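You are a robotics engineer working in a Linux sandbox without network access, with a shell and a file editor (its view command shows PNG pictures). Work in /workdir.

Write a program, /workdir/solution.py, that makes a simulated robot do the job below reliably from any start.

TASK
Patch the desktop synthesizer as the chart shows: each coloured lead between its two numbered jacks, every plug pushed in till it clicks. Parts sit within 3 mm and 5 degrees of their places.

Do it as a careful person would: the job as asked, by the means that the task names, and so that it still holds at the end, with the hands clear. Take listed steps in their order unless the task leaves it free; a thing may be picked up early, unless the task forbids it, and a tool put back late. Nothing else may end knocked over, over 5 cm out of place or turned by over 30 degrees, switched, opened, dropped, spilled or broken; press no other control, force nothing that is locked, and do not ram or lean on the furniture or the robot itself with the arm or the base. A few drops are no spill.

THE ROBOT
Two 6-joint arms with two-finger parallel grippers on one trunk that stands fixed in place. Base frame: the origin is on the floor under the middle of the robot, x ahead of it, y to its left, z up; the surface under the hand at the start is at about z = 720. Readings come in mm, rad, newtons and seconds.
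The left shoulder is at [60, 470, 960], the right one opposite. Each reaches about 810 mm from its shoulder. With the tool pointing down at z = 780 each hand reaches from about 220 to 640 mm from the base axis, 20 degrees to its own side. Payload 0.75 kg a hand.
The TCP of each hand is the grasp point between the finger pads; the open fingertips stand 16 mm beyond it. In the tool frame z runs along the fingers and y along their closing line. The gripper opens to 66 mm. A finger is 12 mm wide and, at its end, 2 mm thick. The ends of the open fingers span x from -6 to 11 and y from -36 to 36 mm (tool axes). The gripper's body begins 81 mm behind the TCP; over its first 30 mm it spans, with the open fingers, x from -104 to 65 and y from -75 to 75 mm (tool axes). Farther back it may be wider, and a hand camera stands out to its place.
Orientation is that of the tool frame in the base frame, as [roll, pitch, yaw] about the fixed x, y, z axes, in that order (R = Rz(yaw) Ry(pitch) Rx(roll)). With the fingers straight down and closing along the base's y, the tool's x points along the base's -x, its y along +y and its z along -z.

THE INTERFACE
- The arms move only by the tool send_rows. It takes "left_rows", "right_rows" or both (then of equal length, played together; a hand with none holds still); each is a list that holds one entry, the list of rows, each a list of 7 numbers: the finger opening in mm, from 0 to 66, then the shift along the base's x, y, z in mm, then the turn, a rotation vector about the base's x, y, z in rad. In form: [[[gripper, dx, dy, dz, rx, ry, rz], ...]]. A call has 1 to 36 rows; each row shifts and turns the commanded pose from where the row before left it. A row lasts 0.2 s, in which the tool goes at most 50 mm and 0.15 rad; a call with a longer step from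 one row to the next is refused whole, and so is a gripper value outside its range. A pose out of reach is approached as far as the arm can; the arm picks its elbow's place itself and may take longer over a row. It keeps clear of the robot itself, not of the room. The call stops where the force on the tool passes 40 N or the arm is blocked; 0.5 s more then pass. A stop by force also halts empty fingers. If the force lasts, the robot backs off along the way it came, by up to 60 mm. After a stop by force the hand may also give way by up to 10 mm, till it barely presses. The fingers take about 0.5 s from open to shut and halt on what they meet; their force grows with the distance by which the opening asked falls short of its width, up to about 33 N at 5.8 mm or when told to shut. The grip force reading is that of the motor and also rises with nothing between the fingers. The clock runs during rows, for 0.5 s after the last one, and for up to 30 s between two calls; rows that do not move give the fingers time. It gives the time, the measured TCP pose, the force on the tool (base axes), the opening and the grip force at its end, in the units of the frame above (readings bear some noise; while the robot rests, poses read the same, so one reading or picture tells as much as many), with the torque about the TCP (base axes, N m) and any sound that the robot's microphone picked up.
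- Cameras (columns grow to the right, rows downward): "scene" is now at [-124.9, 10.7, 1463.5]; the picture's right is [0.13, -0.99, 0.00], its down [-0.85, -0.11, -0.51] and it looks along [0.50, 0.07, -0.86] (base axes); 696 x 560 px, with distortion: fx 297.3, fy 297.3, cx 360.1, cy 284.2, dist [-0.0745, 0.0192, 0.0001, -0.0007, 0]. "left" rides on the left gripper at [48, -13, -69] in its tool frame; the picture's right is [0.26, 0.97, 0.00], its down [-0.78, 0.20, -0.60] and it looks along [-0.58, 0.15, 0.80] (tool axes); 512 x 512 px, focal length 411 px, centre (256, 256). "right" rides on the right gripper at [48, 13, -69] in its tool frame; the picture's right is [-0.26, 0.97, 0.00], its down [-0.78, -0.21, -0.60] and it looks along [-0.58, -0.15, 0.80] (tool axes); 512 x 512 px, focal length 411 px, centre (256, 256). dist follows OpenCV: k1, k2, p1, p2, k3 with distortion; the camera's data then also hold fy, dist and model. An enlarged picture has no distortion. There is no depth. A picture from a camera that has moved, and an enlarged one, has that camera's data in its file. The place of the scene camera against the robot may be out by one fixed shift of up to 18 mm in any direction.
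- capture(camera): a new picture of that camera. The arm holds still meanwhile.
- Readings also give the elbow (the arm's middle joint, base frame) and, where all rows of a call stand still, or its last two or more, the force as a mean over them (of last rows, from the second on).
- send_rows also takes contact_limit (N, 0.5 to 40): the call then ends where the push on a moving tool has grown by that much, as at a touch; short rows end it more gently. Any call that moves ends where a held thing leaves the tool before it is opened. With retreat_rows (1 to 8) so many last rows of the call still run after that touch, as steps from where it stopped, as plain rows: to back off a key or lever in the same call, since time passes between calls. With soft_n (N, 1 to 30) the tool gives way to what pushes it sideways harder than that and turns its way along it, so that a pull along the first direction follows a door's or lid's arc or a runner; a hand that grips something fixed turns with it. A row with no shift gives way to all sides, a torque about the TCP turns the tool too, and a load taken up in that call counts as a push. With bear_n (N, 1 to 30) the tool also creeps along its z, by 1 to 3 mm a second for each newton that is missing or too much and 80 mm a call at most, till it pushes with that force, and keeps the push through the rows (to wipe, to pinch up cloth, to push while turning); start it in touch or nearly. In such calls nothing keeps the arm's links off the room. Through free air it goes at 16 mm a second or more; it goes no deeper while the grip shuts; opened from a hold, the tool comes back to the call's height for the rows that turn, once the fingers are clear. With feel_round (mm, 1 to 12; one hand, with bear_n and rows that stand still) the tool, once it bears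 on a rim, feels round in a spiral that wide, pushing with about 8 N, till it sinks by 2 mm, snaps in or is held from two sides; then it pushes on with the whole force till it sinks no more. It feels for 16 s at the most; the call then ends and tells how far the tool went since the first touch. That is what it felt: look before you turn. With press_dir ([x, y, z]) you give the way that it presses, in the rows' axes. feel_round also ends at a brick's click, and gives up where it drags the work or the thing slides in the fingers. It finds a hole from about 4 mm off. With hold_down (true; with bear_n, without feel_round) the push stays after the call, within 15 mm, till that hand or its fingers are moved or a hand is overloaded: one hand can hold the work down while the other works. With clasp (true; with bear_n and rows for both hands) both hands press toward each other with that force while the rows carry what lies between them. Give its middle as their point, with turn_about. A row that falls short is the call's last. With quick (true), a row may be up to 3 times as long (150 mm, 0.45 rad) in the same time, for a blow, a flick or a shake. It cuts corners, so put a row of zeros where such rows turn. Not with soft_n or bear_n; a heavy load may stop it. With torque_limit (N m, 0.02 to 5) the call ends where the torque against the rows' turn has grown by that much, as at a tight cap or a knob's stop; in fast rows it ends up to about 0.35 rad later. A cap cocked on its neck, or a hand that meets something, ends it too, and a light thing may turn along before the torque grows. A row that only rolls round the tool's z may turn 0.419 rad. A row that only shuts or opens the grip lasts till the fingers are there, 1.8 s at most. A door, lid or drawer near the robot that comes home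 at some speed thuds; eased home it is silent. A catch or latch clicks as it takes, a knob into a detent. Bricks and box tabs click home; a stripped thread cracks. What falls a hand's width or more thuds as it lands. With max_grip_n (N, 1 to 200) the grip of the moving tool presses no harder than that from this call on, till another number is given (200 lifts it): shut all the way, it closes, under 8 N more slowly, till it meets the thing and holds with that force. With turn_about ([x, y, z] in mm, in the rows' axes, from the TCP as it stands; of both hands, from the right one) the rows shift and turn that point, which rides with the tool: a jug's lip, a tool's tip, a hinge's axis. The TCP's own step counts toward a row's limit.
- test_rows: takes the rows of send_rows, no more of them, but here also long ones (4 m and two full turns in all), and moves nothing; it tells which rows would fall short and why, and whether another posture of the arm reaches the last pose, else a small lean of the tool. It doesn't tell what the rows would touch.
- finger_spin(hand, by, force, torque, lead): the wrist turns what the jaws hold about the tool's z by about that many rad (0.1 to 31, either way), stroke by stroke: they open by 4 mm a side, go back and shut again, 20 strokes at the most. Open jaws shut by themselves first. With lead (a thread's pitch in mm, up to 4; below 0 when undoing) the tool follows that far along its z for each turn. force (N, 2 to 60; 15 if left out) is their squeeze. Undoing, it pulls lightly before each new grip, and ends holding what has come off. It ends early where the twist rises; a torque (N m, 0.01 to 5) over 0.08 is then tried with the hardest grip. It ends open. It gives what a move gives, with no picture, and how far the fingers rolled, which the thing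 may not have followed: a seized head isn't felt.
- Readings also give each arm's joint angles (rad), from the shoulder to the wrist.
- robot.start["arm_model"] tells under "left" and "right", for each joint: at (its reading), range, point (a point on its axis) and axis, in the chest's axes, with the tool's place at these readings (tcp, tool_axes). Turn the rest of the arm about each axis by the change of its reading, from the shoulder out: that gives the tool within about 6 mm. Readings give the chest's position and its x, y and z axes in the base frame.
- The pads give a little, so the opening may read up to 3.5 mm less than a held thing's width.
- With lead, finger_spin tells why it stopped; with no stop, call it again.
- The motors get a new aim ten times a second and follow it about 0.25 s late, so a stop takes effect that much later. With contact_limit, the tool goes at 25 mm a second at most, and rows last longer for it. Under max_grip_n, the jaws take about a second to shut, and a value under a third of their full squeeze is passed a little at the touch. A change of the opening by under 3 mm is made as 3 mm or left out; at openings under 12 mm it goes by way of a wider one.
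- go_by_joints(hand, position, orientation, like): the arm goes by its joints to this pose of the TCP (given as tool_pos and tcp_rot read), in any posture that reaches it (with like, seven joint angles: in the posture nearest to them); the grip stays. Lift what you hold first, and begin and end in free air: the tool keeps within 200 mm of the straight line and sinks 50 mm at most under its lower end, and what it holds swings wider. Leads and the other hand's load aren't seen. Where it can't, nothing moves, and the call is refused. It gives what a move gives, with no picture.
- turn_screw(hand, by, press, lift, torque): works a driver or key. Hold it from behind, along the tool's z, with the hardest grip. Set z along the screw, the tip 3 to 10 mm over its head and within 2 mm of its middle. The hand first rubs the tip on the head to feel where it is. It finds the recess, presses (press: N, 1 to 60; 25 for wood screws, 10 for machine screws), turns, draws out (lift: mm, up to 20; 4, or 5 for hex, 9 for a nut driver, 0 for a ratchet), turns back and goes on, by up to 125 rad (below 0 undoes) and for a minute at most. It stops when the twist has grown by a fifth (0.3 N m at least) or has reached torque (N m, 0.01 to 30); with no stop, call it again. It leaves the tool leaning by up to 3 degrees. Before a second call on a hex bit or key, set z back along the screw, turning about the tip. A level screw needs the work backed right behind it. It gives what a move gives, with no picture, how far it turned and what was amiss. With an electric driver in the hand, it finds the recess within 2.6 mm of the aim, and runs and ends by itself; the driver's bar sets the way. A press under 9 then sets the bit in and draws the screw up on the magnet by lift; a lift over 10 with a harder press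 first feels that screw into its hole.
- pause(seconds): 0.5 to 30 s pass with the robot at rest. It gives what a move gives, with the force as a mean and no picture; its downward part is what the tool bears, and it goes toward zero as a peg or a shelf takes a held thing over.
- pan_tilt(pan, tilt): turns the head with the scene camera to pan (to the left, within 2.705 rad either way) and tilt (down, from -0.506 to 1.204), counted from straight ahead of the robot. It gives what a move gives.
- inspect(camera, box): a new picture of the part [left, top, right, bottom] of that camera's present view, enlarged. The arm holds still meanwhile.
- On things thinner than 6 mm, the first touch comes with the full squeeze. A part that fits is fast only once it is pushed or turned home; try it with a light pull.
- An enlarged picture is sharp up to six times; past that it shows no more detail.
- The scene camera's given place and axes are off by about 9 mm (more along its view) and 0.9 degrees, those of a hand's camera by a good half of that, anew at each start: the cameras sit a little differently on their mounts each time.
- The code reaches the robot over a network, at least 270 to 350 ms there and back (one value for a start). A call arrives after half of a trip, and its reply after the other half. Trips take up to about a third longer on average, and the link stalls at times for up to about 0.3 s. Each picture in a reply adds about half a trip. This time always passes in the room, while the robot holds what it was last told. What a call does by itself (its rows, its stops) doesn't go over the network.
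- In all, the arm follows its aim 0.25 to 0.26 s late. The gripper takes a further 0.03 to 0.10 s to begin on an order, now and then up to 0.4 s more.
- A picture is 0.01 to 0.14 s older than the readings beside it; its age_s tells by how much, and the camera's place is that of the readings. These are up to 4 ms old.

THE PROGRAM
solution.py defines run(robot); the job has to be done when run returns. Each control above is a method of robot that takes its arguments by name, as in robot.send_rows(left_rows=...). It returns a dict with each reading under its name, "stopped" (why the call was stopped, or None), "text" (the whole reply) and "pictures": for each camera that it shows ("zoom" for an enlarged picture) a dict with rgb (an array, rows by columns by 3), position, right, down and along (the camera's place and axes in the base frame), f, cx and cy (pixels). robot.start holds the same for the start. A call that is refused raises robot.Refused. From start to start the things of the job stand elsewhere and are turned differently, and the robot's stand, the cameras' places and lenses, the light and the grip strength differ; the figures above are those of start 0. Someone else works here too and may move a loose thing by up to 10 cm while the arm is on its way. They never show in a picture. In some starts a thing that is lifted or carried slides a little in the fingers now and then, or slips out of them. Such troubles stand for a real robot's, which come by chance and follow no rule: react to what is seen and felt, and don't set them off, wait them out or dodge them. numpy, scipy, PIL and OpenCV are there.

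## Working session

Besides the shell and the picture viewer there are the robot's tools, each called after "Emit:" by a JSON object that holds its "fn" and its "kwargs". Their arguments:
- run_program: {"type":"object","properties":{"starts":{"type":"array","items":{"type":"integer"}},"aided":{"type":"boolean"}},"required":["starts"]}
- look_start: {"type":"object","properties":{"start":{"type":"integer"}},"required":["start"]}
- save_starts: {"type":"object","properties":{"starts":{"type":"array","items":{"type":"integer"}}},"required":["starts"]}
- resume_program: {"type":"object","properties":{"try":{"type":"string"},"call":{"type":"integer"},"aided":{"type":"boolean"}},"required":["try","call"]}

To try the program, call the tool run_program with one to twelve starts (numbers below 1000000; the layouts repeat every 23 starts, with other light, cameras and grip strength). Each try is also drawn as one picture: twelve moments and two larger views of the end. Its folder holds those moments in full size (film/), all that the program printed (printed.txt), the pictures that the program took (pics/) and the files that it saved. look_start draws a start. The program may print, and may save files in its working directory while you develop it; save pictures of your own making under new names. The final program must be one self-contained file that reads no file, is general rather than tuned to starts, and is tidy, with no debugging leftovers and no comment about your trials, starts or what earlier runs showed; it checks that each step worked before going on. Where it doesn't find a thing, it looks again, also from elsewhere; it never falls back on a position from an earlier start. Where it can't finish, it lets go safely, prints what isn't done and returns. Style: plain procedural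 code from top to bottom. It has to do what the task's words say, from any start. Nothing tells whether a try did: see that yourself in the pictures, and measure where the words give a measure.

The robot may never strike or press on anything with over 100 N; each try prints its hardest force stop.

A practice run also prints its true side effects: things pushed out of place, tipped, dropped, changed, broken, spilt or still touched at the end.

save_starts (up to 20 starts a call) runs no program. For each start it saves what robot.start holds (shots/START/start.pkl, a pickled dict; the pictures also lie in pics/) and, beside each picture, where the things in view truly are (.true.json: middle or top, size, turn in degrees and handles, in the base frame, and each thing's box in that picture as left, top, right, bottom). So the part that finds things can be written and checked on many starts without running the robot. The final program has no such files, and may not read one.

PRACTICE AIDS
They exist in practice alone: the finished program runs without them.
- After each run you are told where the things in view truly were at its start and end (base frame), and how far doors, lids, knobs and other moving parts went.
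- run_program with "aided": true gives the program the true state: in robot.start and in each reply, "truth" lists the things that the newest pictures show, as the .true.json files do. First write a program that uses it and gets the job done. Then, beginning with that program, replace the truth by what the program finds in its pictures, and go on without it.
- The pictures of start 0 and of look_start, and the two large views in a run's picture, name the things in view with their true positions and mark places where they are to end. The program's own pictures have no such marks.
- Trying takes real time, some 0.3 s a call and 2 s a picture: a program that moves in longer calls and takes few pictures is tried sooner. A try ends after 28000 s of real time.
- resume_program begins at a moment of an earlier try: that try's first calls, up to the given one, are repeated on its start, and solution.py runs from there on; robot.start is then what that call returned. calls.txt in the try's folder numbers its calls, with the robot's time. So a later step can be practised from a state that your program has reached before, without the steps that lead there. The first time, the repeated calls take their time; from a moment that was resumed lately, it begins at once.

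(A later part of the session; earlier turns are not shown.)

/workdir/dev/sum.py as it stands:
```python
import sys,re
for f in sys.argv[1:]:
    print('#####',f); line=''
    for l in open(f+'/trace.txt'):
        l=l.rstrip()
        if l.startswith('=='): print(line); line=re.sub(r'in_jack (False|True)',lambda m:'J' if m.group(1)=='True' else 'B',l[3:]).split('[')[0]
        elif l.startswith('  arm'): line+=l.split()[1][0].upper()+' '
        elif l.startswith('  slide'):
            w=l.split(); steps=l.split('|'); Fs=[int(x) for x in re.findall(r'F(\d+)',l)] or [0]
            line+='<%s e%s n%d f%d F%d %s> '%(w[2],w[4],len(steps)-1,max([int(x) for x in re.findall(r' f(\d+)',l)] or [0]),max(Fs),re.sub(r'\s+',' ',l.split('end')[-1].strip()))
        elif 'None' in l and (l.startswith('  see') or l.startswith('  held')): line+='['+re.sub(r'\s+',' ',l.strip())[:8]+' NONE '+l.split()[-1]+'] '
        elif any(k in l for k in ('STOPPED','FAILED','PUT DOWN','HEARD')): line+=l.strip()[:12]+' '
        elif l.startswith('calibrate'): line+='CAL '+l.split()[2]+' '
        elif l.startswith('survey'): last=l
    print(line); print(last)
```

Emit:
{"fn": "run_program", "kwargs": {"starts": [207,208,209,214,216,220,221,223,227], "aided": true}}

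```text
start 207: the program ran to its end; ended at 1408 s after 1010 calls; force stops 1, the hardest at 53 N; side effects: none; picture: runs/030_start207/film.png
truly, at the start (base frame, mm): yellow synth plug middle [354.0, 422.0, 754.0], turned -90.0 degrees; yellow synth plug middle [354.0, 358.0, 754.0], turned -90.0 degrees; red synth plug middle [354.0, 182.0, 754.0], turned -90.0 degrees; red synth plug middle [354.0, 118.0, 754.0], turned -90.0 degrees; blue synth plug middle [354.0, 302.0, 754.0], turned -90.0 degrees; blue synth plug middle [354.0, 238.0, 754.0], turned -90.0 degrees; green synth plug middle [354.0, -58.0, 754.0], turned -90.0 degrees; green synth plug middle [354.0, -122.0, 754.0], turned -90.0 degrees; orange synth plug middle [354.0, 62.0, 754.0], turned -90.0 degrees; orange synth plug middle [354.0, -2.0, 754.0], turned -90.0 degrees; purple synth plug middle [354.0, -298.0, 754.0], turned -90.0 degrees; purple synth plug middle [354.0, -362.0, 754.0], turned -90.0 degrees; white synth plug middle [354.0, -178.0, 754.0], turned -90.0 degrees; white synth plug middle [354.0, -242.0, 754.0], turned -90.0 degrees; green synth lead middle [270.0, -90.0, 751.0]; white synth lead middle [270.0, -210.0, 751.0]
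truly, at the end (base frame, mm): yellow synth plug middle [453.0, 250.0, 778.0], turned -95.0 degrees; yellow synth plug middle [450.0, 222.0, 778.0], turned -98.0 degrees; red synth plug middle [448.0, 194.0, 778.0], turned -95.0 degrees; red synth plug middle [440.0, 111.0, 778.0], turned -95.0 degrees; blue synth plug middle [441.0, 139.0, 778.0], turned -96.0 degrees; blue synth plug middle [433.0, 27.0, 778.0], turned -96.0 degrees; green synth plug middle [438.0, 82.0, 778.0], turned -95.0 degrees; green synth plug middle [424.0, -57.0, 778.0], turned -96.0 degrees; orange synth plug middle [430.0, -1.0, 778.0], turned -96.0 degrees; orange synth plug middle [422.0, -84.0, 778.0], turned -96.0 degrees; purple synth plug middle [428.0, -29.0, 778.0], turned 82.0 degrees; purple synth plug middle [417.0, -140.0, 778.0], turned -96.0 degrees; white synth plug middle [419.0, -112.0, 778.0], turned -96.0 degrees; white synth plug middle [414.0, -168.0, 778.0], turned -95.0 degrees; yellow synth lead middle [377.0, 219.0, 772.0]; blue lead plug middle [470.0, 547.0, 727.0], turned -178.0 degrees
All leads are patched and every plug has clicked home.

start 208: the program ran to its end; ended at 904 s after 656 calls; force stops 0; side effects: none; picture: runs/030_start208/film.png
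truly, at the start (base frame, mm): yellow synth plug middle [454.0, 422.0, 754.0], turned -90.0 degrees; yellow synth plug middle [454.0, 358.0, 754.0], turned -90.0 degrees; red synth plug middle [454.0, 182.0, 754.0], turned -90.0 degrees; red synth plug middle [454.0, 118.0, 754.0], turned -90.0 degrees; blue synth plug middle [454.0, 302.0, 754.0], turned -90.0 degrees; blue synth plug middle [454.0, 238.0, 754.0], turned -90.0 degrees; green synth plug middle [454.0, -58.0, 754.0], turned -90.0 degrees; green synth plug middle [454.0, -122.0, 754.0], turned -90.0 degrees; orange synth plug middle [454.0, 62.0, 754.0], turned -90.0 degrees; orange synth plug middle [454.0, -2.0, 754.0], turned -90.0 degrees; purple synth plug middle [454.0, -298.0, 754.0], turned -90.0 degrees; purple synth plug middle [454.0, -362.0, 754.0], turned -90.0 degrees; white synth plug middle [454.0, -178.0, 754.0], turned -90.0 degrees; white synth plug middle [454.0, -242.0, 754.0], turned -90.0 degrees; red synth lead middle [369.0, 150.0, 751.0]; blue synth lead middle [369.0, 270.0, 751.0]
truly, at the end (base frame, mm): yellow synth plug middle [525.0, 243.0, 778.0], turned -91.0 degrees; yellow synth plug middle [522.0, 215.0, 779.0], turned -98.0 degrees; red synth plug middle [523.0, 187.0, 778.0], turned -92.0 degrees; red synth plug middle [521.0, 103.0, 778.0], turned -92.0 degrees; blue synth plug middle [522.0, 131.0, 778.0], turned -91.0 degrees; blue synth plug middle [518.0, 19.0, 778.0], turned 89.0 degrees; green synth plug middle [519.0, 75.0, 778.0], turned -91.0 degrees; green synth plug middle [516.0, -65.0, 778.0], turned -92.0 degrees; orange synth plug middle [454.0, 62.0, 754.0], turned -90.0 degrees; orange synth plug middle [454.0, -2.0, 754.0], turned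 -90.0 degrees; purple synth plug middle [516.0, -37.0, 778.0], turned 86.0 degrees; purple synth plug middle [512.0, -149.0, 778.0], turned -92.0 degrees; white synth plug middle [514.0, -121.0, 778.0], turned -92.0 degrees; white synth plug middle [512.0, -177.0, 778.0], turned -92.0 degrees; yellow synth lead middle [450.0, 225.0, 769.0]; polishing cloth middle [384.0, -672.0, 740.0], its own corners [[412.0, -688.0, 724.0], [467.0, -733.0, 722.0], [382.0, -626.0, 721.0], [295.0, -581.0, 721.0]], 22% lying open
Not done: the orange plug is not home in jack 10.
Not done: the orange plug is not home in jack 13.

start 209: the program ran to its end; ended at 2779 s after 1749 calls; force stops 6, the hardest at 77 N; side effects: sy case was pushed out of place; picture: runs/030_start209/film.png
truly, at the start (base frame, mm): yellow synth plug middle [354.0, 322.0, 754.0], turned -90.0 degrees; yellow synth plug middle [354.0, 258.0, 754.0], turned -90.0 degrees; red synth plug middle [354.0, 82.0, 754.0], turned -90.0 degrees; red synth plug middle [354.0, 18.0, 754.0], turned -90.0 degrees; blue synth plug middle [354.0, 202.0, 754.0], turned -90.0 degrees; blue synth plug middle [354.0, 138.0, 754.0], turned -90.0 degrees; green synth plug middle [354.0, -158.0, 754.0], turned -90.0 degrees; green synth plug middle [354.0, -222.0, 754.0], turned -90.0 degrees; orange synth plug middle [354.0, -38.0, 754.0], turned -90.0 degrees; orange synth plug middle [354.0, -102.0, 754.0], turned -90.0 degrees; purple synth plug middle [354.0, -398.0, 754.0], turned -90.0 degrees; purple synth plug middle [354.0, -462.0, 754.0], turned -90.0 degrees; white synth plug middle [354.0, -278.0, 754.0], turned -90.0 degrees; white synth plug middle [354.0, -342.0, 754.0], turned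 -90.0 degrees; red synth lead middle [269.0, 50.0, 751.0]; blue synth lead middle [269.0, 170.0, 751.0]
truly, at the end (base frame, mm): yellow synth plug middle [542.0, 152.0, 754.0], turned -94.0 degrees; yellow synth plug middle [369.0, 237.0, 754.0], turned 41.0 degrees; red synth plug middle [540.0, 95.0, 754.0], turned -92.0 degrees; red synth plug middle [539.0, 12.0, 753.0], turned -93.0 degrees; blue synth plug middle [537.0, 39.0, 754.0], turned -93.0 degrees; blue synth plug middle [526.0, -69.0, 754.0], turned 83.0 degrees; green synth plug middle [540.0, -17.0, 753.0], turned -91.0 degrees; green synth plug middle [533.0, -156.0, 754.0], turned -94.0 degrees; orange synth plug middle [536.0, -100.0, 753.0], turned -92.0 degrees; orange synth plug middle [530.0, -184.0, 754.0], turned -93.0 degrees; purple synth plug middle [354.0, -398.0, 754.0], turned -90.0 degrees; purple synth plug middle [354.0, -462.0, 754.0], turned -90.0 degrees; white synth plug middle [513.0, -222.0, 754.0], turned -88.0 degrees; white synth plug middle [511.0, -274.0, 754.0], turned -85.0 degrees; purple synth lead middle [269.0, -430.0, 751.0]; blue lead plug middle [470.0, 447.0, 727.0], turned -178.0 degrees
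Not done: the yellow plug is not home in jack 2.
Not done: the red plug is not home in jack 3.
Not done: the blue plug is not home in jack 5.
Not done: the blue plug is not home in jack 9.
Not done: the purple plug is not home in jack 11.
Not done: the white plug is not home in jack 14.
Not done: the purple plug is not home in jack 15.
Not done: the white plug is not home in jack 16.

start 214: the program ran to its end; ended at 29 s after 38 calls; force stops 0; side effects: none; picture: runs/030_start214/film.png
truly, at the start (base frame, mm): yellow synth plug middle [354.0, 222.0, 754.0], turned -90.0 degrees; yellow synth plug middle [354.0, 158.0, 754.0], turned -90.0 degrees; red synth plug middle [354.0, -18.0, 754.0], turned -90.0 degrees; red synth plug middle [354.0, -82.0, 754.0], turned -90.0 degrees; blue synth plug middle [354.0, 102.0, 754.0], turned -90.0 degrees; blue synth plug middle [354.0, 38.0, 754.0], turned -90.0 degrees; green synth plug middle [354.0, -258.0, 754.0], turned -90.0 degrees; green synth plug middle [354.0, -322.0, 754.0], turned -90.0 degrees; orange synth plug middle [354.0, -138.0, 754.0], turned -90.0 degrees; orange synth plug middle [354.0, -202.0, 754.0], turned -90.0 degrees; purple synth plug middle [354.0, -498.0, 754.0], turned -90.0 degrees; purple synth plug middle [354.0, -562.0, 754.0], turned -90.0 degrees; white synth plug middle [354.0, -378.0, 754.0], turned -90.0 degrees; white synth plug middle [354.0, -442.0, 754.0], turned -90.0 degrees; blue synth lead middle [269.0, 70.0, 751.0]; red synth lead middle [269.0, -50.0, 751.0]
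truly, at the end (base frame, mm): yellow synth plug middle [354.0, 222.0, 754.0], turned -90.0 degrees; yellow synth plug middle [354.0, 158.0, 754.0], turned -90.0 degrees; red synth plug middle [354.0, -18.0, 754.0], turned -90.0 degrees; red synth plug middle [354.0, -82.0, 754.0], turned -90.0 degrees; blue synth plug middle [354.0, 102.0, 754.0], turned -90.0 degrees; blue synth plug middle [354.0, 38.0, 754.0], turned -90.0 degrees; green synth plug middle [354.0, -258.0, 754.0], turned -90.0 degrees; green synth plug middle [354.0, -322.0, 754.0], turned -90.0 degrees; orange synth plug middle [354.0, -138.0, 754.0], turned -90.0 degrees; orange synth plug middle [354.0, -202.0, 754.0], turned -90.0 degrees; purple synth plug middle [354.0, -498.0, 754.0], turned -90.0 degrees; purple synth plug middle [354.0, -562.0, 754.0], turned -90.0 degrees; white synth plug middle [354.0, -378.0, 754.0], turned -90.0 degrees; white synth plug middle [354.0, -442.0, 754.0], turned -90.0 degrees; white synth lead middle [270.0, -410.0, 751.0]; purple synth lead middle [269.0, -530.0, 751.0]
Not done: the synthesizer or its chart was not found.

start 216: the program ran to its end; ended at 1074 s after 749 calls; force stops 1, the hardest at 40 N; side effects: none; picture: runs/030_start216/film.png
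truly, at the start (base frame, mm): yellow synth plug middle [454.0, 322.0, 754.0], turned -90.0 degrees; yellow synth plug middle [454.0, 258.0, 754.0], turned -90.0 degrees; red synth plug middle [454.0, 82.0, 754.0], turned -90.0 degrees; red synth plug middle [454.0, 18.0, 754.0], turned -90.0 degrees; blue synth plug middle [454.0, 202.0, 754.0], turned -90.0 degrees; blue synth plug middle [454.0, 138.0, 754.0], turned -90.0 degrees; green synth plug middle [454.0, -158.0, 754.0], turned -90.0 degrees; green synth plug middle [454.0, -222.0, 754.0], turned -90.0 degrees; orange synth plug middle [454.0, -38.0, 754.0], turned -90.0 degrees; orange synth plug middle [454.0, -102.0, 754.0], turned -90.0 degrees; purple synth plug middle [454.0, -398.0, 754.0], turned -90.0 degrees; purple synth plug middle [454.0, -462.0, 754.0], turned -90.0 degrees; white synth plug middle [454.0, -278.0, 754.0], turned -90.0 degrees; white synth plug middle [454.0, -342.0, 754.0], turned -90.0 degrees; green synth lead middle [370.0, -190.0, 751.0]; orange synth lead middle [369.0, -70.0, 751.0]
truly, at the end (base frame, mm): yellow synth plug middle [512.0, 138.0, 778.0], turned -89.0 degrees; yellow synth plug middle [513.0, 110.0, 778.0], turned -88.0 degrees; red synth plug middle [514.0, 82.0, 778.0], turned -89.0 degrees; red synth plug middle [514.0, -2.0, 778.0], turned -89.0 degrees; blue synth plug middle [514.0, 26.0, 778.0], turned -89.0 degrees; blue synth plug middle [516.0, -86.0, 778.0], turned -89.0 degrees; green synth plug middle [514.0, -30.0, 778.0], turned -89.0 degrees; green synth plug middle [518.0, -170.0, 778.0], turned -89.0 degrees; orange synth plug middle [454.0, -38.0, 754.0], turned -90.0 degrees; orange synth plug middle [454.0, -102.0, 754.0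], turned -90.0 degrees; purple synth plug middle [518.0, -142.0, 778.0], turned 91.0 degrees; purple synth plug middle [518.0, -254.0, 778.0], turned -89.0 degrees; white synth plug middle [518.0, -226.0, 778.0], turned -89.0 degrees; white synth plug middle [519.0, -282.0, 778.0], turned -89.0 degrees; white synth lead middle [435.0, -255.0, 766.0]; teal band t-shirt middle [399.0, 631.0, 751.0], its own corners (two of the hem, then the upper outer ends) [[401.0, 563.0, 722.0], [396.0, 622.0, 721.0], [497.0, 664.0, 721.0], [325.0, 577.0, 721.0]], the middle of its top edge [409.0, 732.0, 722.0], 21% lying open
Not done: the orange plug is not home in jack 10.
Not done: the orange plug is not home in jack 13.

start 220: the program ran to its end; ended at 1364 s after 957 calls; force stops 0; side effects: none; picture: runs/030_start220/film.png
truly, at the start (base frame, mm): yellow synth plug middle [454.0, 222.0, 754.0], turned -90.0 degrees; yellow synth plug middle [454.0, 158.0, 754.0], turned -90.0 degrees; red synth plug middle [454.0, -18.0, 754.0], turned -90.0 degrees; red synth plug middle [454.0, -82.0, 754.0], turned -90.0 degrees; blue synth plug middle [454.0, 102.0, 754.0], turned -90.0 degrees; blue synth plug middle [454.0, 38.0, 754.0], turned -90.0 degrees; green synth plug middle [454.0, -258.0, 754.0], turned -90.0 degrees; green synth plug middle [454.0, -322.0, 754.0], turned -90.0 degrees; orange synth plug middle [454.0, -138.0, 754.0], turned -90.0 degrees; orange synth plug middle [454.0, -202.0, 754.0], turned -90.0 degrees; purple synth plug middle [454.0, -498.0, 754.0], turned -90.0 degrees; purple synth plug middle [454.0, -562.0, 754.0], turned -90.0 degrees; white synth plug middle [454.0, -378.0, 754.0], turned -90.0 degrees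; white synth plug middle [454.0, -442.0, 754.0], turned -90.0 degrees; red synth lead middle [369.0, -50.0, 751.0]; blue synth lead middle [369.0, 70.0, 751.0]
truly, at the end (base frame, mm): yellow synth plug middle [538.0, 42.0, 778.0], turned -92.0 degrees; yellow synth plug middle [537.0, 14.0, 778.0], turned -92.0 degrees; red synth plug middle [537.0, -15.0, 778.0], turned -91.0 degrees; red synth plug middle [536.0, -99.0, 778.0], turned -91.0 degrees; blue synth plug middle [534.0, -182.0, 778.0], turned 88.0 degrees; blue synth plug middle [535.0, -71.0, 778.0], turned -90.0 degrees; green synth plug middle [535.0, -127.0, 778.0], turned -91.0 degrees; green synth plug middle [532.0, -266.0, 778.0], turned -91.0 degrees; orange synth plug middle [534.0, -211.0, 778.0], turned -91.0 degrees; orange synth plug middle [532.0, -294.0, 778.0], turned -91.0 degrees; purple synth plug middle [533.0, -239.0, 778.0], turned 89.0 degrees; purple synth plug middle [531.0, -351.0, 778.0], turned -91.0 degrees; white synth plug middle [531.0, -379.0, 778.0], turned -91.0 degrees; white synth plug middle [532.0, -323.0, 778.0], turned -91.0 degrees; teal band t-shirt middle [399.0, 531.0, 751.0], its own corners (two of the hem, then the upper outer ends) [[401.0, 463.0, 722.0], [396.0, 522.0, 721.0], [497.0, 564.0, 721.0], [325.0, 477.0, 721.0]], the middle of its top edge [409.0, 632.0, 722.0], 21% lying open; white synth lead middle [492.0, -315.0, 795.0]
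All leads are patched and every plug has clicked home.

start 221: the program ran to its end; ended at 1043 s after 750 calls; force stops 1, the hardest at 40 N; side effects: none; picture: runs/030_start221/film.png
truly, at the start (base frame, mm): yellow synth plug middle [404.0, 422.0, 754.0], turned -90.0 degrees; yellow synth plug middle [404.0, 358.0, 754.0], turned -90.0 degrees; red synth plug middle [404.0, 182.0, 754.0], turned -90.0 degrees; red synth plug middle [404.0, 118.0, 754.0], turned -90.0 degrees; blue synth plug middle [404.0, 302.0, 754.0], turned -90.0 degrees; blue synth plug middle [404.0, 238.0, 754.0], turned -90.0 degrees; green synth plug middle [404.0, -58.0, 754.0], turned -90.0 degrees; green synth plug middle [404.0, -122.0, 754.0], turned -90.0 degrees; orange synth plug middle [404.0, 62.0, 754.0], turned -90.0 degrees; orange synth plug middle [404.0, -2.0, 754.0], turned -90.0 degrees; purple synth plug middle [404.0, -298.0, 754.0], turned -90.0 degrees; purple synth plug middle [404.0, -362.0, 754.0], turned -90.0 degrees; white synth plug middle [404.0, -178.0, 754.0], turned -90.0 degrees; white synth plug middle [404.0, -242.0, 754.0], turned -90.0 degrees; green synth lead middle [320.0, -90.0, 751.0]; orange synth lead middle [319.0, 30.0, 751.0]
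truly, at the end (base frame, mm): yellow synth plug middle [467.0, 236.0, 778.0], turned -88.0 degrees; yellow synth plug middle [468.0, 209.0, 778.0], turned -91.0 degrees; red synth plug middle [468.0, 180.0, 778.0], turned -88.0 degrees; red synth plug middle [470.0, 97.0, 778.0], turned -88.0 degrees; blue synth plug middle [470.0, 124.0, 778.0], turned -88.0 degrees; blue synth plug middle [474.0, 13.0, 778.0], turned 92.0 degrees; green synth plug middle [471.0, 68.0, 778.0], turned -87.0 degrees; green synth plug middle [476.0, -71.0, 778.0], turned -89.0 degrees; orange synth plug middle [474.0, -15.0, 778.0], turned -89.0 degrees; orange synth plug middle [477.0, -99.0, 778.0], turned -88.0 degrees; purple synth plug middle [475.0, -44.0, 778.0], turned -27.0 degrees; purple synth plug middle [479.0, -155.0, 778.0], turned -88.0 degrees; white synth plug middle [477.0, -127.0, 778.0], turned -88.0 degrees; white synth plug middle [480.0, -183.0, 778.0], turned -88.0 degrees; yellow synth lead middle [392.0, 216.0, 770.0]; white synth lead middle [395.0, -158.0, 766.0]
All leads are patched and every plug has clicked home.

start 223: the program ran to its end; ended at 991 s after 642 calls; force stops 0; side effects: none; picture: runs/030_start223/film.png
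truly, at the start (base frame, mm): yellow synth plug middle [404.0, 322.0, 754.0], turned -90.0 degrees; yellow synth plug middle [404.0, 258.0, 754.0], turned -90.0 degrees; red synth plug middle [404.0, 82.0, 754.0], turned -90.0 degrees; red synth plug middle [404.0, 18.0, 754.0], turned -90.0 degrees; blue synth plug middle [404.0, 202.0, 754.0], turned -90.0 degrees; blue synth plug middle [404.0, 138.0, 754.0], turned -90.0 degrees; green synth plug middle [404.0, -158.0, 754.0], turned -90.0 degrees; green synth plug middle [404.0, -222.0, 754.0], turned -90.0 degrees; orange synth plug middle [404.0, -38.0, 754.0], turned -90.0 degrees; orange synth plug middle [404.0, -102.0, 754.0], turned -90.0 degrees; purple synth plug middle [404.0, -398.0, 754.0], turned -90.0 degrees; purple synth plug middle [404.0, -462.0, 754.0], turned -90.0 degrees; white synth plug middle [404.0, -278.0, 754.0], turned -90.0 degrees; white synth plug middle [404.0, -342.0, 754.0], turned -90.0 degrees; blue synth lead middle [319.0, 170.0, 751.0]; red synth lead middle [319.0, 50.0, 751.0]
truly, at the end (base frame, mm): yellow synth plug middle [462.0, 139.0, 778.0], turned -89.0 degrees; yellow synth plug middle [461.0, 111.0, 778.0], turned -88.0 degrees; red synth plug middle [462.0, 83.0, 778.0], turned -89.0 degrees; red synth plug middle [463.0, -1.0, 778.0], turned -90.0 degrees; blue synth plug middle [462.0, 27.0, 778.0], turned -89.0 degrees; blue synth plug middle [463.0, -85.0, 778.0], turned -90.0 degrees; green synth plug middle [404.0, -158.0, 754.0], turned -90.0 degrees; green synth plug middle [404.0, -222.0, 754.0], turned -90.0 degrees; orange synth plug middle [404.0, -38.0, 754.0], turned -90.0 degrees; orange synth plug middle [404.0, -102.0, 754.0], turned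 -90.0 degrees; purple synth plug middle [463.0, -141.0, 778.0], turned 91.0 degrees; purple synth plug middle [465.0, -253.0, 778.0], turned -90.0 degrees; white synth plug middle [464.0, -225.0, 778.0], turned -90.0 degrees; white synth plug middle [466.0, -281.0, 778.0], turned -89.0 degrees; white synth lead middle [381.0, -253.0, 766.0]; teal band t-shirt middle [349.0, 631.0, 751.0], its own corners (two of the hem, then the upper outer ends) [[351.0, 563.0, 722.0], [346.0, 622.0, 721.0], [447.0, 664.0, 721.0], [275.0, 577.0, 721.0]], the middle of its top edge [359.0, 732.0, 722.0], 21% lying open
Not done: the green plug is not home in jack 7.
Not done: the orange plug is not home in jack 10.
Not done: the green plug is not home in jack 12.
Not done: the orange plug is not home in jack 13.

start 227: the program ran to its end; ended at 866 s after 584 calls; force stops 0; side effects: none; picture: runs/030_start227/film.png
truly, at the start (base frame, mm): yellow synth plug middle [454.0, 372.0, 754.0], turned -90.0 degrees; yellow synth plug middle [454.0, 308.0, 754.0], turned -90.0 degrees; red synth plug middle [454.0, 132.0, 754.0], turned -90.0 degrees; red synth plug middle [454.0, 68.0, 754.0], turned -90.0 degrees; blue synth plug middle [454.0, 252.0, 754.0], turned -90.0 degrees; blue synth plug middle [454.0, 188.0, 754.0], turned -90.0 degrees; green synth plug middle [454.0, -108.0, 754.0], turned -90.0 degrees; green synth plug middle [454.0, -172.0, 754.0], turned -90.0 degrees; orange synth plug middle [454.0, 12.0, 754.0], turned -90.0 degrees; orange synth plug middle [454.0, -52.0, 754.0], turned -90.0 degrees; purple synth plug middle [454.0, -348.0, 754.0], turned -90.0 degrees; purple synth plug middle [454.0, -412.0, 754.0], turned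 -90.0 degrees; white synth plug middle [454.0, -228.0, 754.0], turned -90.0 degrees; white synth plug middle [454.0, -292.0, 754.0], turned -90.0 degrees; green synth lead middle [370.0, -140.0, 751.0]; red synth lead middle [369.0, 100.0, 751.0]
truly, at the end (base frame, mm): yellow synth plug middle [512.0, 190.0, 778.0], turned -90.0 degrees; yellow synth plug middle [512.0, 162.0, 778.0], turned -92.0 degrees; red synth plug middle [512.0, 134.0, 778.0], turned -90.0 degrees; red synth plug middle [513.0, 50.0, 778.0], turned -90.0 degrees; blue synth plug middle [512.0, 78.0, 778.0], turned -90.0 degrees; blue synth plug middle [512.0, -34.0, 778.0], turned -91.0 degrees; green synth plug middle [513.0, 22.0, 778.0], turned -89.0 degrees; green synth plug middle [513.0, -118.0, 778.0], turned -90.0 degrees; orange synth plug middle [454.0, -52.0, 754.0], turned -90.0 degrees; purple synth plug middle [513.0, -90.0, 778.0], turned 90.0 degrees; purple synth plug middle [512.0, -202.0, 778.0], turned -90.0 degrees; white synth plug middle [512.0, -174.0, 778.0], turned -90.0 degrees; white synth plug middle [512.0, -230.0, 778.0], turned -90.0 degrees; white synth lead middle [429.0, -201.0, 766.0]; teal band t-shirt middle [399.0, 681.0, 751.0], its own corners (two of the hem, then the upper outer ends) [[401.0, 613.0, 722.0], [396.0, 672.0, 721.0], [497.0, 714.0, 721.0], [325.0, 627.0, 721.0]], the middle of its top edge [409.0, 782.0, 722.0], 21% lying open; yellow synth lead middle [433.0, 175.0, 771.0]
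Not done: the orange plug is not home in jack 10.
Not done: the orange plug is not home in jack 13.
```

```bash
cd /workdir; python3 dev/sum.py runs/030_start20[79] | cut -c1-210; for s in 208 216 223 227; do grep -h "lead orange\|lead green empty \[7, 12\]" runs/030_start$s/trace.txt | head -2 | cut -c1-200; done; cat runs/030_start214/trace.txt | head; ls runs/030_start214/pics | tr '\n' ' '
```

```text
##### runs/030_start207
CAL True CAL True 
orange 13 B R <home e1.59 n14 f11 F14 [13. 0.4 -0.7]> 
orange 10 B L <home e1.05 n15 f15 F22 [13.5 -0.6 0.1]> 
green 7 B L <home e1.48 n15 f13 F18 [12.9 0.5 -0. ]> 
green 12 B R <home e1.50 n16 f10 F13 [13.4 -0.2 0.1]> 
red 3 B L <home e1.93 n14 f11 F22 [13.4 -0.6 -0.1]> 
red 6 B L STOPPED stop <home e1.61 n18 f20 F18 [13.6 0.3 0.3]> 
blue 5 B L STOPPED stop <stuck e1.72 n18 f26 F26 [21.2 4.7 2. ]> 
blue 5 J L <stuck e1.88 n13 f30 F19 [9.1 0.8 1.5]> 
blue 9 B L <home e1.20 n15 f15 F17 [13.7 0.6 0.3]> 
blue 5 J CAL True L <stuck e1.73 n12 f29 F24 [ 9.6 -0.1 0.8]> 
blue 5 J L <stuck e1.71 n14 f26 F24 [25.7 4.5 5.4]> 
white 14 B R <home e1.63 n16 f17 F27 [12.5 0.3 -0.8]> [see 8 No NONE #105] 
white 16 B R GLIDE FAILED 
white 16 B R GLIDE FAILED 
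white 16 B CAL True R GLIDE FAILED 
white 16 B R <missed e1.78 n8 f13 F13 [ 2. 0.3 -1. ]> <missed e1.78 n8 f14 F11 [ 1.4 1.5 -0.3]> <missed e1.77 n6 f8 F12 [0.9 2. 0.7]> <missed e1.88 n8 f13 F13 [ 1.5 1.7 -0.8]> <missed e1.88 n8 f13 F12 [ 1.5 0.1
white 16 B R STOPPED stop GLIDE FAILED 
white 16 B R <home e1.85 n14 f11 F18 [13.8 -0.1 -0.1]> 
yellow 1 B L <home e1.90 n16 f16 F24 [14.2 0.3 1.3]> 
yellow 2 B L <stuck e1.95 n19 f20 F26 [16.8 1.5 1.3]> 
yellow 2 J L <home e1.91 n12 f19 F18 [11.3 0.6 1.4]> 
purple 15 B R <home e1.66 n13 f7 F14 [14.1 0.3 -0.5]> 
purple 11 B R <home e1.17 n15 f14 F22 [14.7 0.2 1.2]> 
survey True [445.1  40.1 779.8] -5.34 t3342 call 1010 #197
##### runs/030_start209
CAL True CAL True 
orange 13 B R <stuck e1.96 n16 f22 F22 [20.6 -3.9 1.9]> 
orange 13 J R <stuck e2.09 n16 f22 F16 [17.9 -2. 2.3]> 
orange 10 B R <home e1.66 n14 f11 F13 [13.7 0.3 0.3]> 
green 7 B R <home e1.34 n14 f10 F14 [14.5 0.2 0.5]> 
green 12 B R <stuck e1.85 n16 f24 F26 [18.1 -8. 4.2]> 
green 12 J R <stuck e2.01 n14 f29 F21 [9.7 0.3 0.5]> 
green 12 J CAL True R <stuck e1.84 n16 f25 F38 [17.5 -0. -2.4]> 
green 12 J R <home e1.83 n13 f22 F34 [13.7 0.2 -1.9]> 
red 3 B L <stuck e1.43 n18 f24 F28 [25.6 1.3 5. ]> 
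red 3 J R <stuck e0.89 n14 f31 F30 [ 9.5 1.3 -0.9]> 
red 6 B R <stuck e1.12 n24 f25 F27 [17.4 1. -1.5]> 
red 6 J L STOPPED stop <stuck e1.17 n9 f17 F18 [9.5 0.3 0.1]> 
red 3 J L STOPPED stop <stuck e1.58 n9 f18 F17 [9.2 0.3 0.2]> 
red 6 J R <stuck e1.36 n15 f29 F21 [10.7 1.2 -0.2]> 
red 3 J CAL True L <stuck e1.38 n14 f24 F26 [17.3 -1.2 -2.5]> 
red 6 J L <stuck e1.14 n13 f29 F29 [11.3 -1.6 -2.9]> 
red 3 J R STOPPED stop <stuck e0.80 n14 f26 F29 [10.6 0.6 1.3]> 
red 6 J CAL True R <stuck e1.07 n18 f30 F31 [17.5 0.5 2.2]> 
red 3 J L <stuck e1.33 n8 f16 F16 [19.3 1.5 1.5]> 
red 6 J CAL True L STOPPED stop <stuck e0.84 n14 f22 F36 [17.3 -1.4 -3.3]> 
red 3 J L STOPPED stop <stuck e1.40 n9 f17 F16 [11. 0.2 -0.4]> 
red 6 J L <stuck e0.80 n9 f17 F33 [19.4 1.9 1.7]> 
blue 5 B L <stuck e1.04 n14 f19 F23 [36.9 5.3 15.9]> 
green 12 J R [held w8. NONE #186] 
green 12 J R GLIDE FAILED 
green 12 J R <stuck e1.65 n12 f12 F22 [16.4 -2.1 8. ]> 
blue 5 J R STOPPED stop <stuck e0.86 n16 f15 F38 [8.7 1.5 2.9]> 
blue 9 B R GLIDE FAILED GLIDE FAILED <stuck e1.19 n20 f6 F38 [18.6 3.2 0.1]> 
blue 9 J R <missed e1.34 n8 f8 F30 [-0.4 2.3 -3.2]> 
blue 5 J L <stuck e0.91 n16 f18 F25 [19.3 12.2 -1.8]> 
blue 9 J CAL False R [held w0. NONE #231] 
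blue 5 J R [held w0. NONE #235] 
blue 9 J R [held w0. NONE #239] 
blue 5 J CAL True L STOPPED stop <stuck e0.62 n10 f14 F35 [12.4 0.9 1.1]> 
blue 9 J R [held w0. NONE #254] 
blue 5 J CAL False R [held w0. NONE #263] 
blue 9 J R [held w0. NONE #267] 
blue 5 J L GLIDE FAILED 
blue 9 J R [held w0. NONE #274] 
white 14 B R <stuck e1.67 n8 f0 F11 [20.7 2.6 2.2]> 
white 14 J R [held w0. NONE #287] 
white 16 B R <stuck e1.82 n12 f3 F11 [15.9 -1.5 1.9]> 
white 16 J R [held w0. NONE #300] 
white 14 J CAL True R [see 13 N NONE #307] 
white 16 J CAL False R [see 13 N NONE #314] 
white 14 J R [see 13 N NONE #316] 
white 16 J R [see 13 N NONE #318] 
white 14 J R [see 13 N NONE #320] 
white 16 J R [see 13 N NONE #322] 
white 14 J R [see 13 N NONE #324] 
white 16 J R [see 13 N NONE #326] 
white 14 J R [see 13 N NONE #328] 
white 16 J R [see 13 N NONE #330] 
purple 15 B R [see 13 N NONE #332] 
purple 15 B R [see 13 N NONE #334] 
purple 15 B CAL False R [see 13 N NONE #341] 
purple 15 B R [see 13 N NONE #343] 
purple 11 B R [see 13 N NONE #345] 
purple 11 B R [see 13 N NONE #347] 
purple 15 B R [see 13 N NONE #349] 
purple 11 B CAL False R [see 13 N NONE #356] 
purple 15 B R [see 13 N NONE #358] 
purple 11 B R [see 13 N NONE #360] 
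purple 15 B R [see 13 N NONE #362] 
purple 11 B R [see 13 N NONE #364] 
purple 11 B R [see 13 N NONE #366] 
purple 11 B R [see 13 N NONE #368] 
yellow 1 B L STOPPED stop GLIDE FAILED 
yellow 1 B L STOPPED stop GLIDE FAILED 
yellow 1 B CAL False L <missed e1.24 n7 f13 F17 [ 2.8 -0.4 0.4]> <stuck e1.24 n17 f15 F18 [20. 2.1 1.6]> 
yellow 2 B L [see 13 N NONE #392] 
yellow 2 B L [see 13 N NONE #394] 
yellow 2 B CAL True L [see 13 N NONE #401] 
yellow 1 J L <stuck e1.29 n12 f11 F17 [17.8 2. 2.6]> 
yellow 2 B L [see 13 N NONE #409] 
yellow 2 B L [see 13 N NONE #411] 
yellow 2 B L [see 13 N NONE #413] 
yellow 2 B L [see 13 N NONE #415] 
survey True [520.3 -48.8 781.5] -1.90 t5445 call 1749 #416
 lead green empty [7, 12] ['[-71. -88. -24.] y0 p0 0.97', '[ -70.5 -152.   -24. ] y-5 p0 0.94'] {}
 lead orange empty [10, 13] [] {}
 lead orange empty [10, 13] [] {}
 lead green empty [7, 12] ['[-71.  -88.1 -24. ] y-1 p0 1.00', '[ -71.  -152.1  -24. ] y-3 p0 1.00'] {}
 lead orange empty [10, 13] [] {}
 lead green empty [7, 12] ['[-71. -88. -24.] y0 p0 0.99', '[ -71. -152.  -24.] y-3 p0 0.98'] {}
 lead green empty [7, 12] ['[-71.2 -87.9 -24. ] y0 p0 0.98', '[ -70.5 -152.1  -24. ] y-5 p0 0.97'] {}
 lead orange empty [10, 13] [] {}
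job None
000_left.json 000_left.png 000_right.json 000_right.png 000_scene.json 000_scene.png 005_scene.json 005_scene.png 006_zoom.json 006_zoom.png 007_zoom.json 007_zoom.png 008_zoom.json 008_zoom.png 009_zoom.json 009_zoom.png 011_scene.json 011_scene.png 012_zoom.json 012_zoom.png 013_zoom.json 013_zoom.png 014_zoom.json 014_zoom.png 015_zoom.json 015_zoom.png 016_zoom.json 016_zoom.png 017_zoom.json 017_zoom.png 018_zoom.json 018_zoom.png 019_zoom.json 019_zoom.png 022_scene.json 022_scene.png 023_zoom.json 023_zoom.png 024_zoom.json 024_zoom.png 025_zoom.json 025_zoom.png 026_zoom.json 026_zoom.png 027_zoom.json 027_zoom.png 028_zoom.json 028_zoom.png 029_zoom.json 029_zoom.png 030_zoom.json 030_zoom.png 033_scene.json 033_scene.png 034_zoom.json 034_zoom.png 035_zoom.json 035_zoom.png 036_zoom.json 036_zoom.png 037_zoom.json 037_zoom.png 038_zoom.json 038_zoom.png 039_zoom.json 039_zoom.png 040_zoom.json 040_zoom.png 041_zoom.json 041_zoom.png 
```

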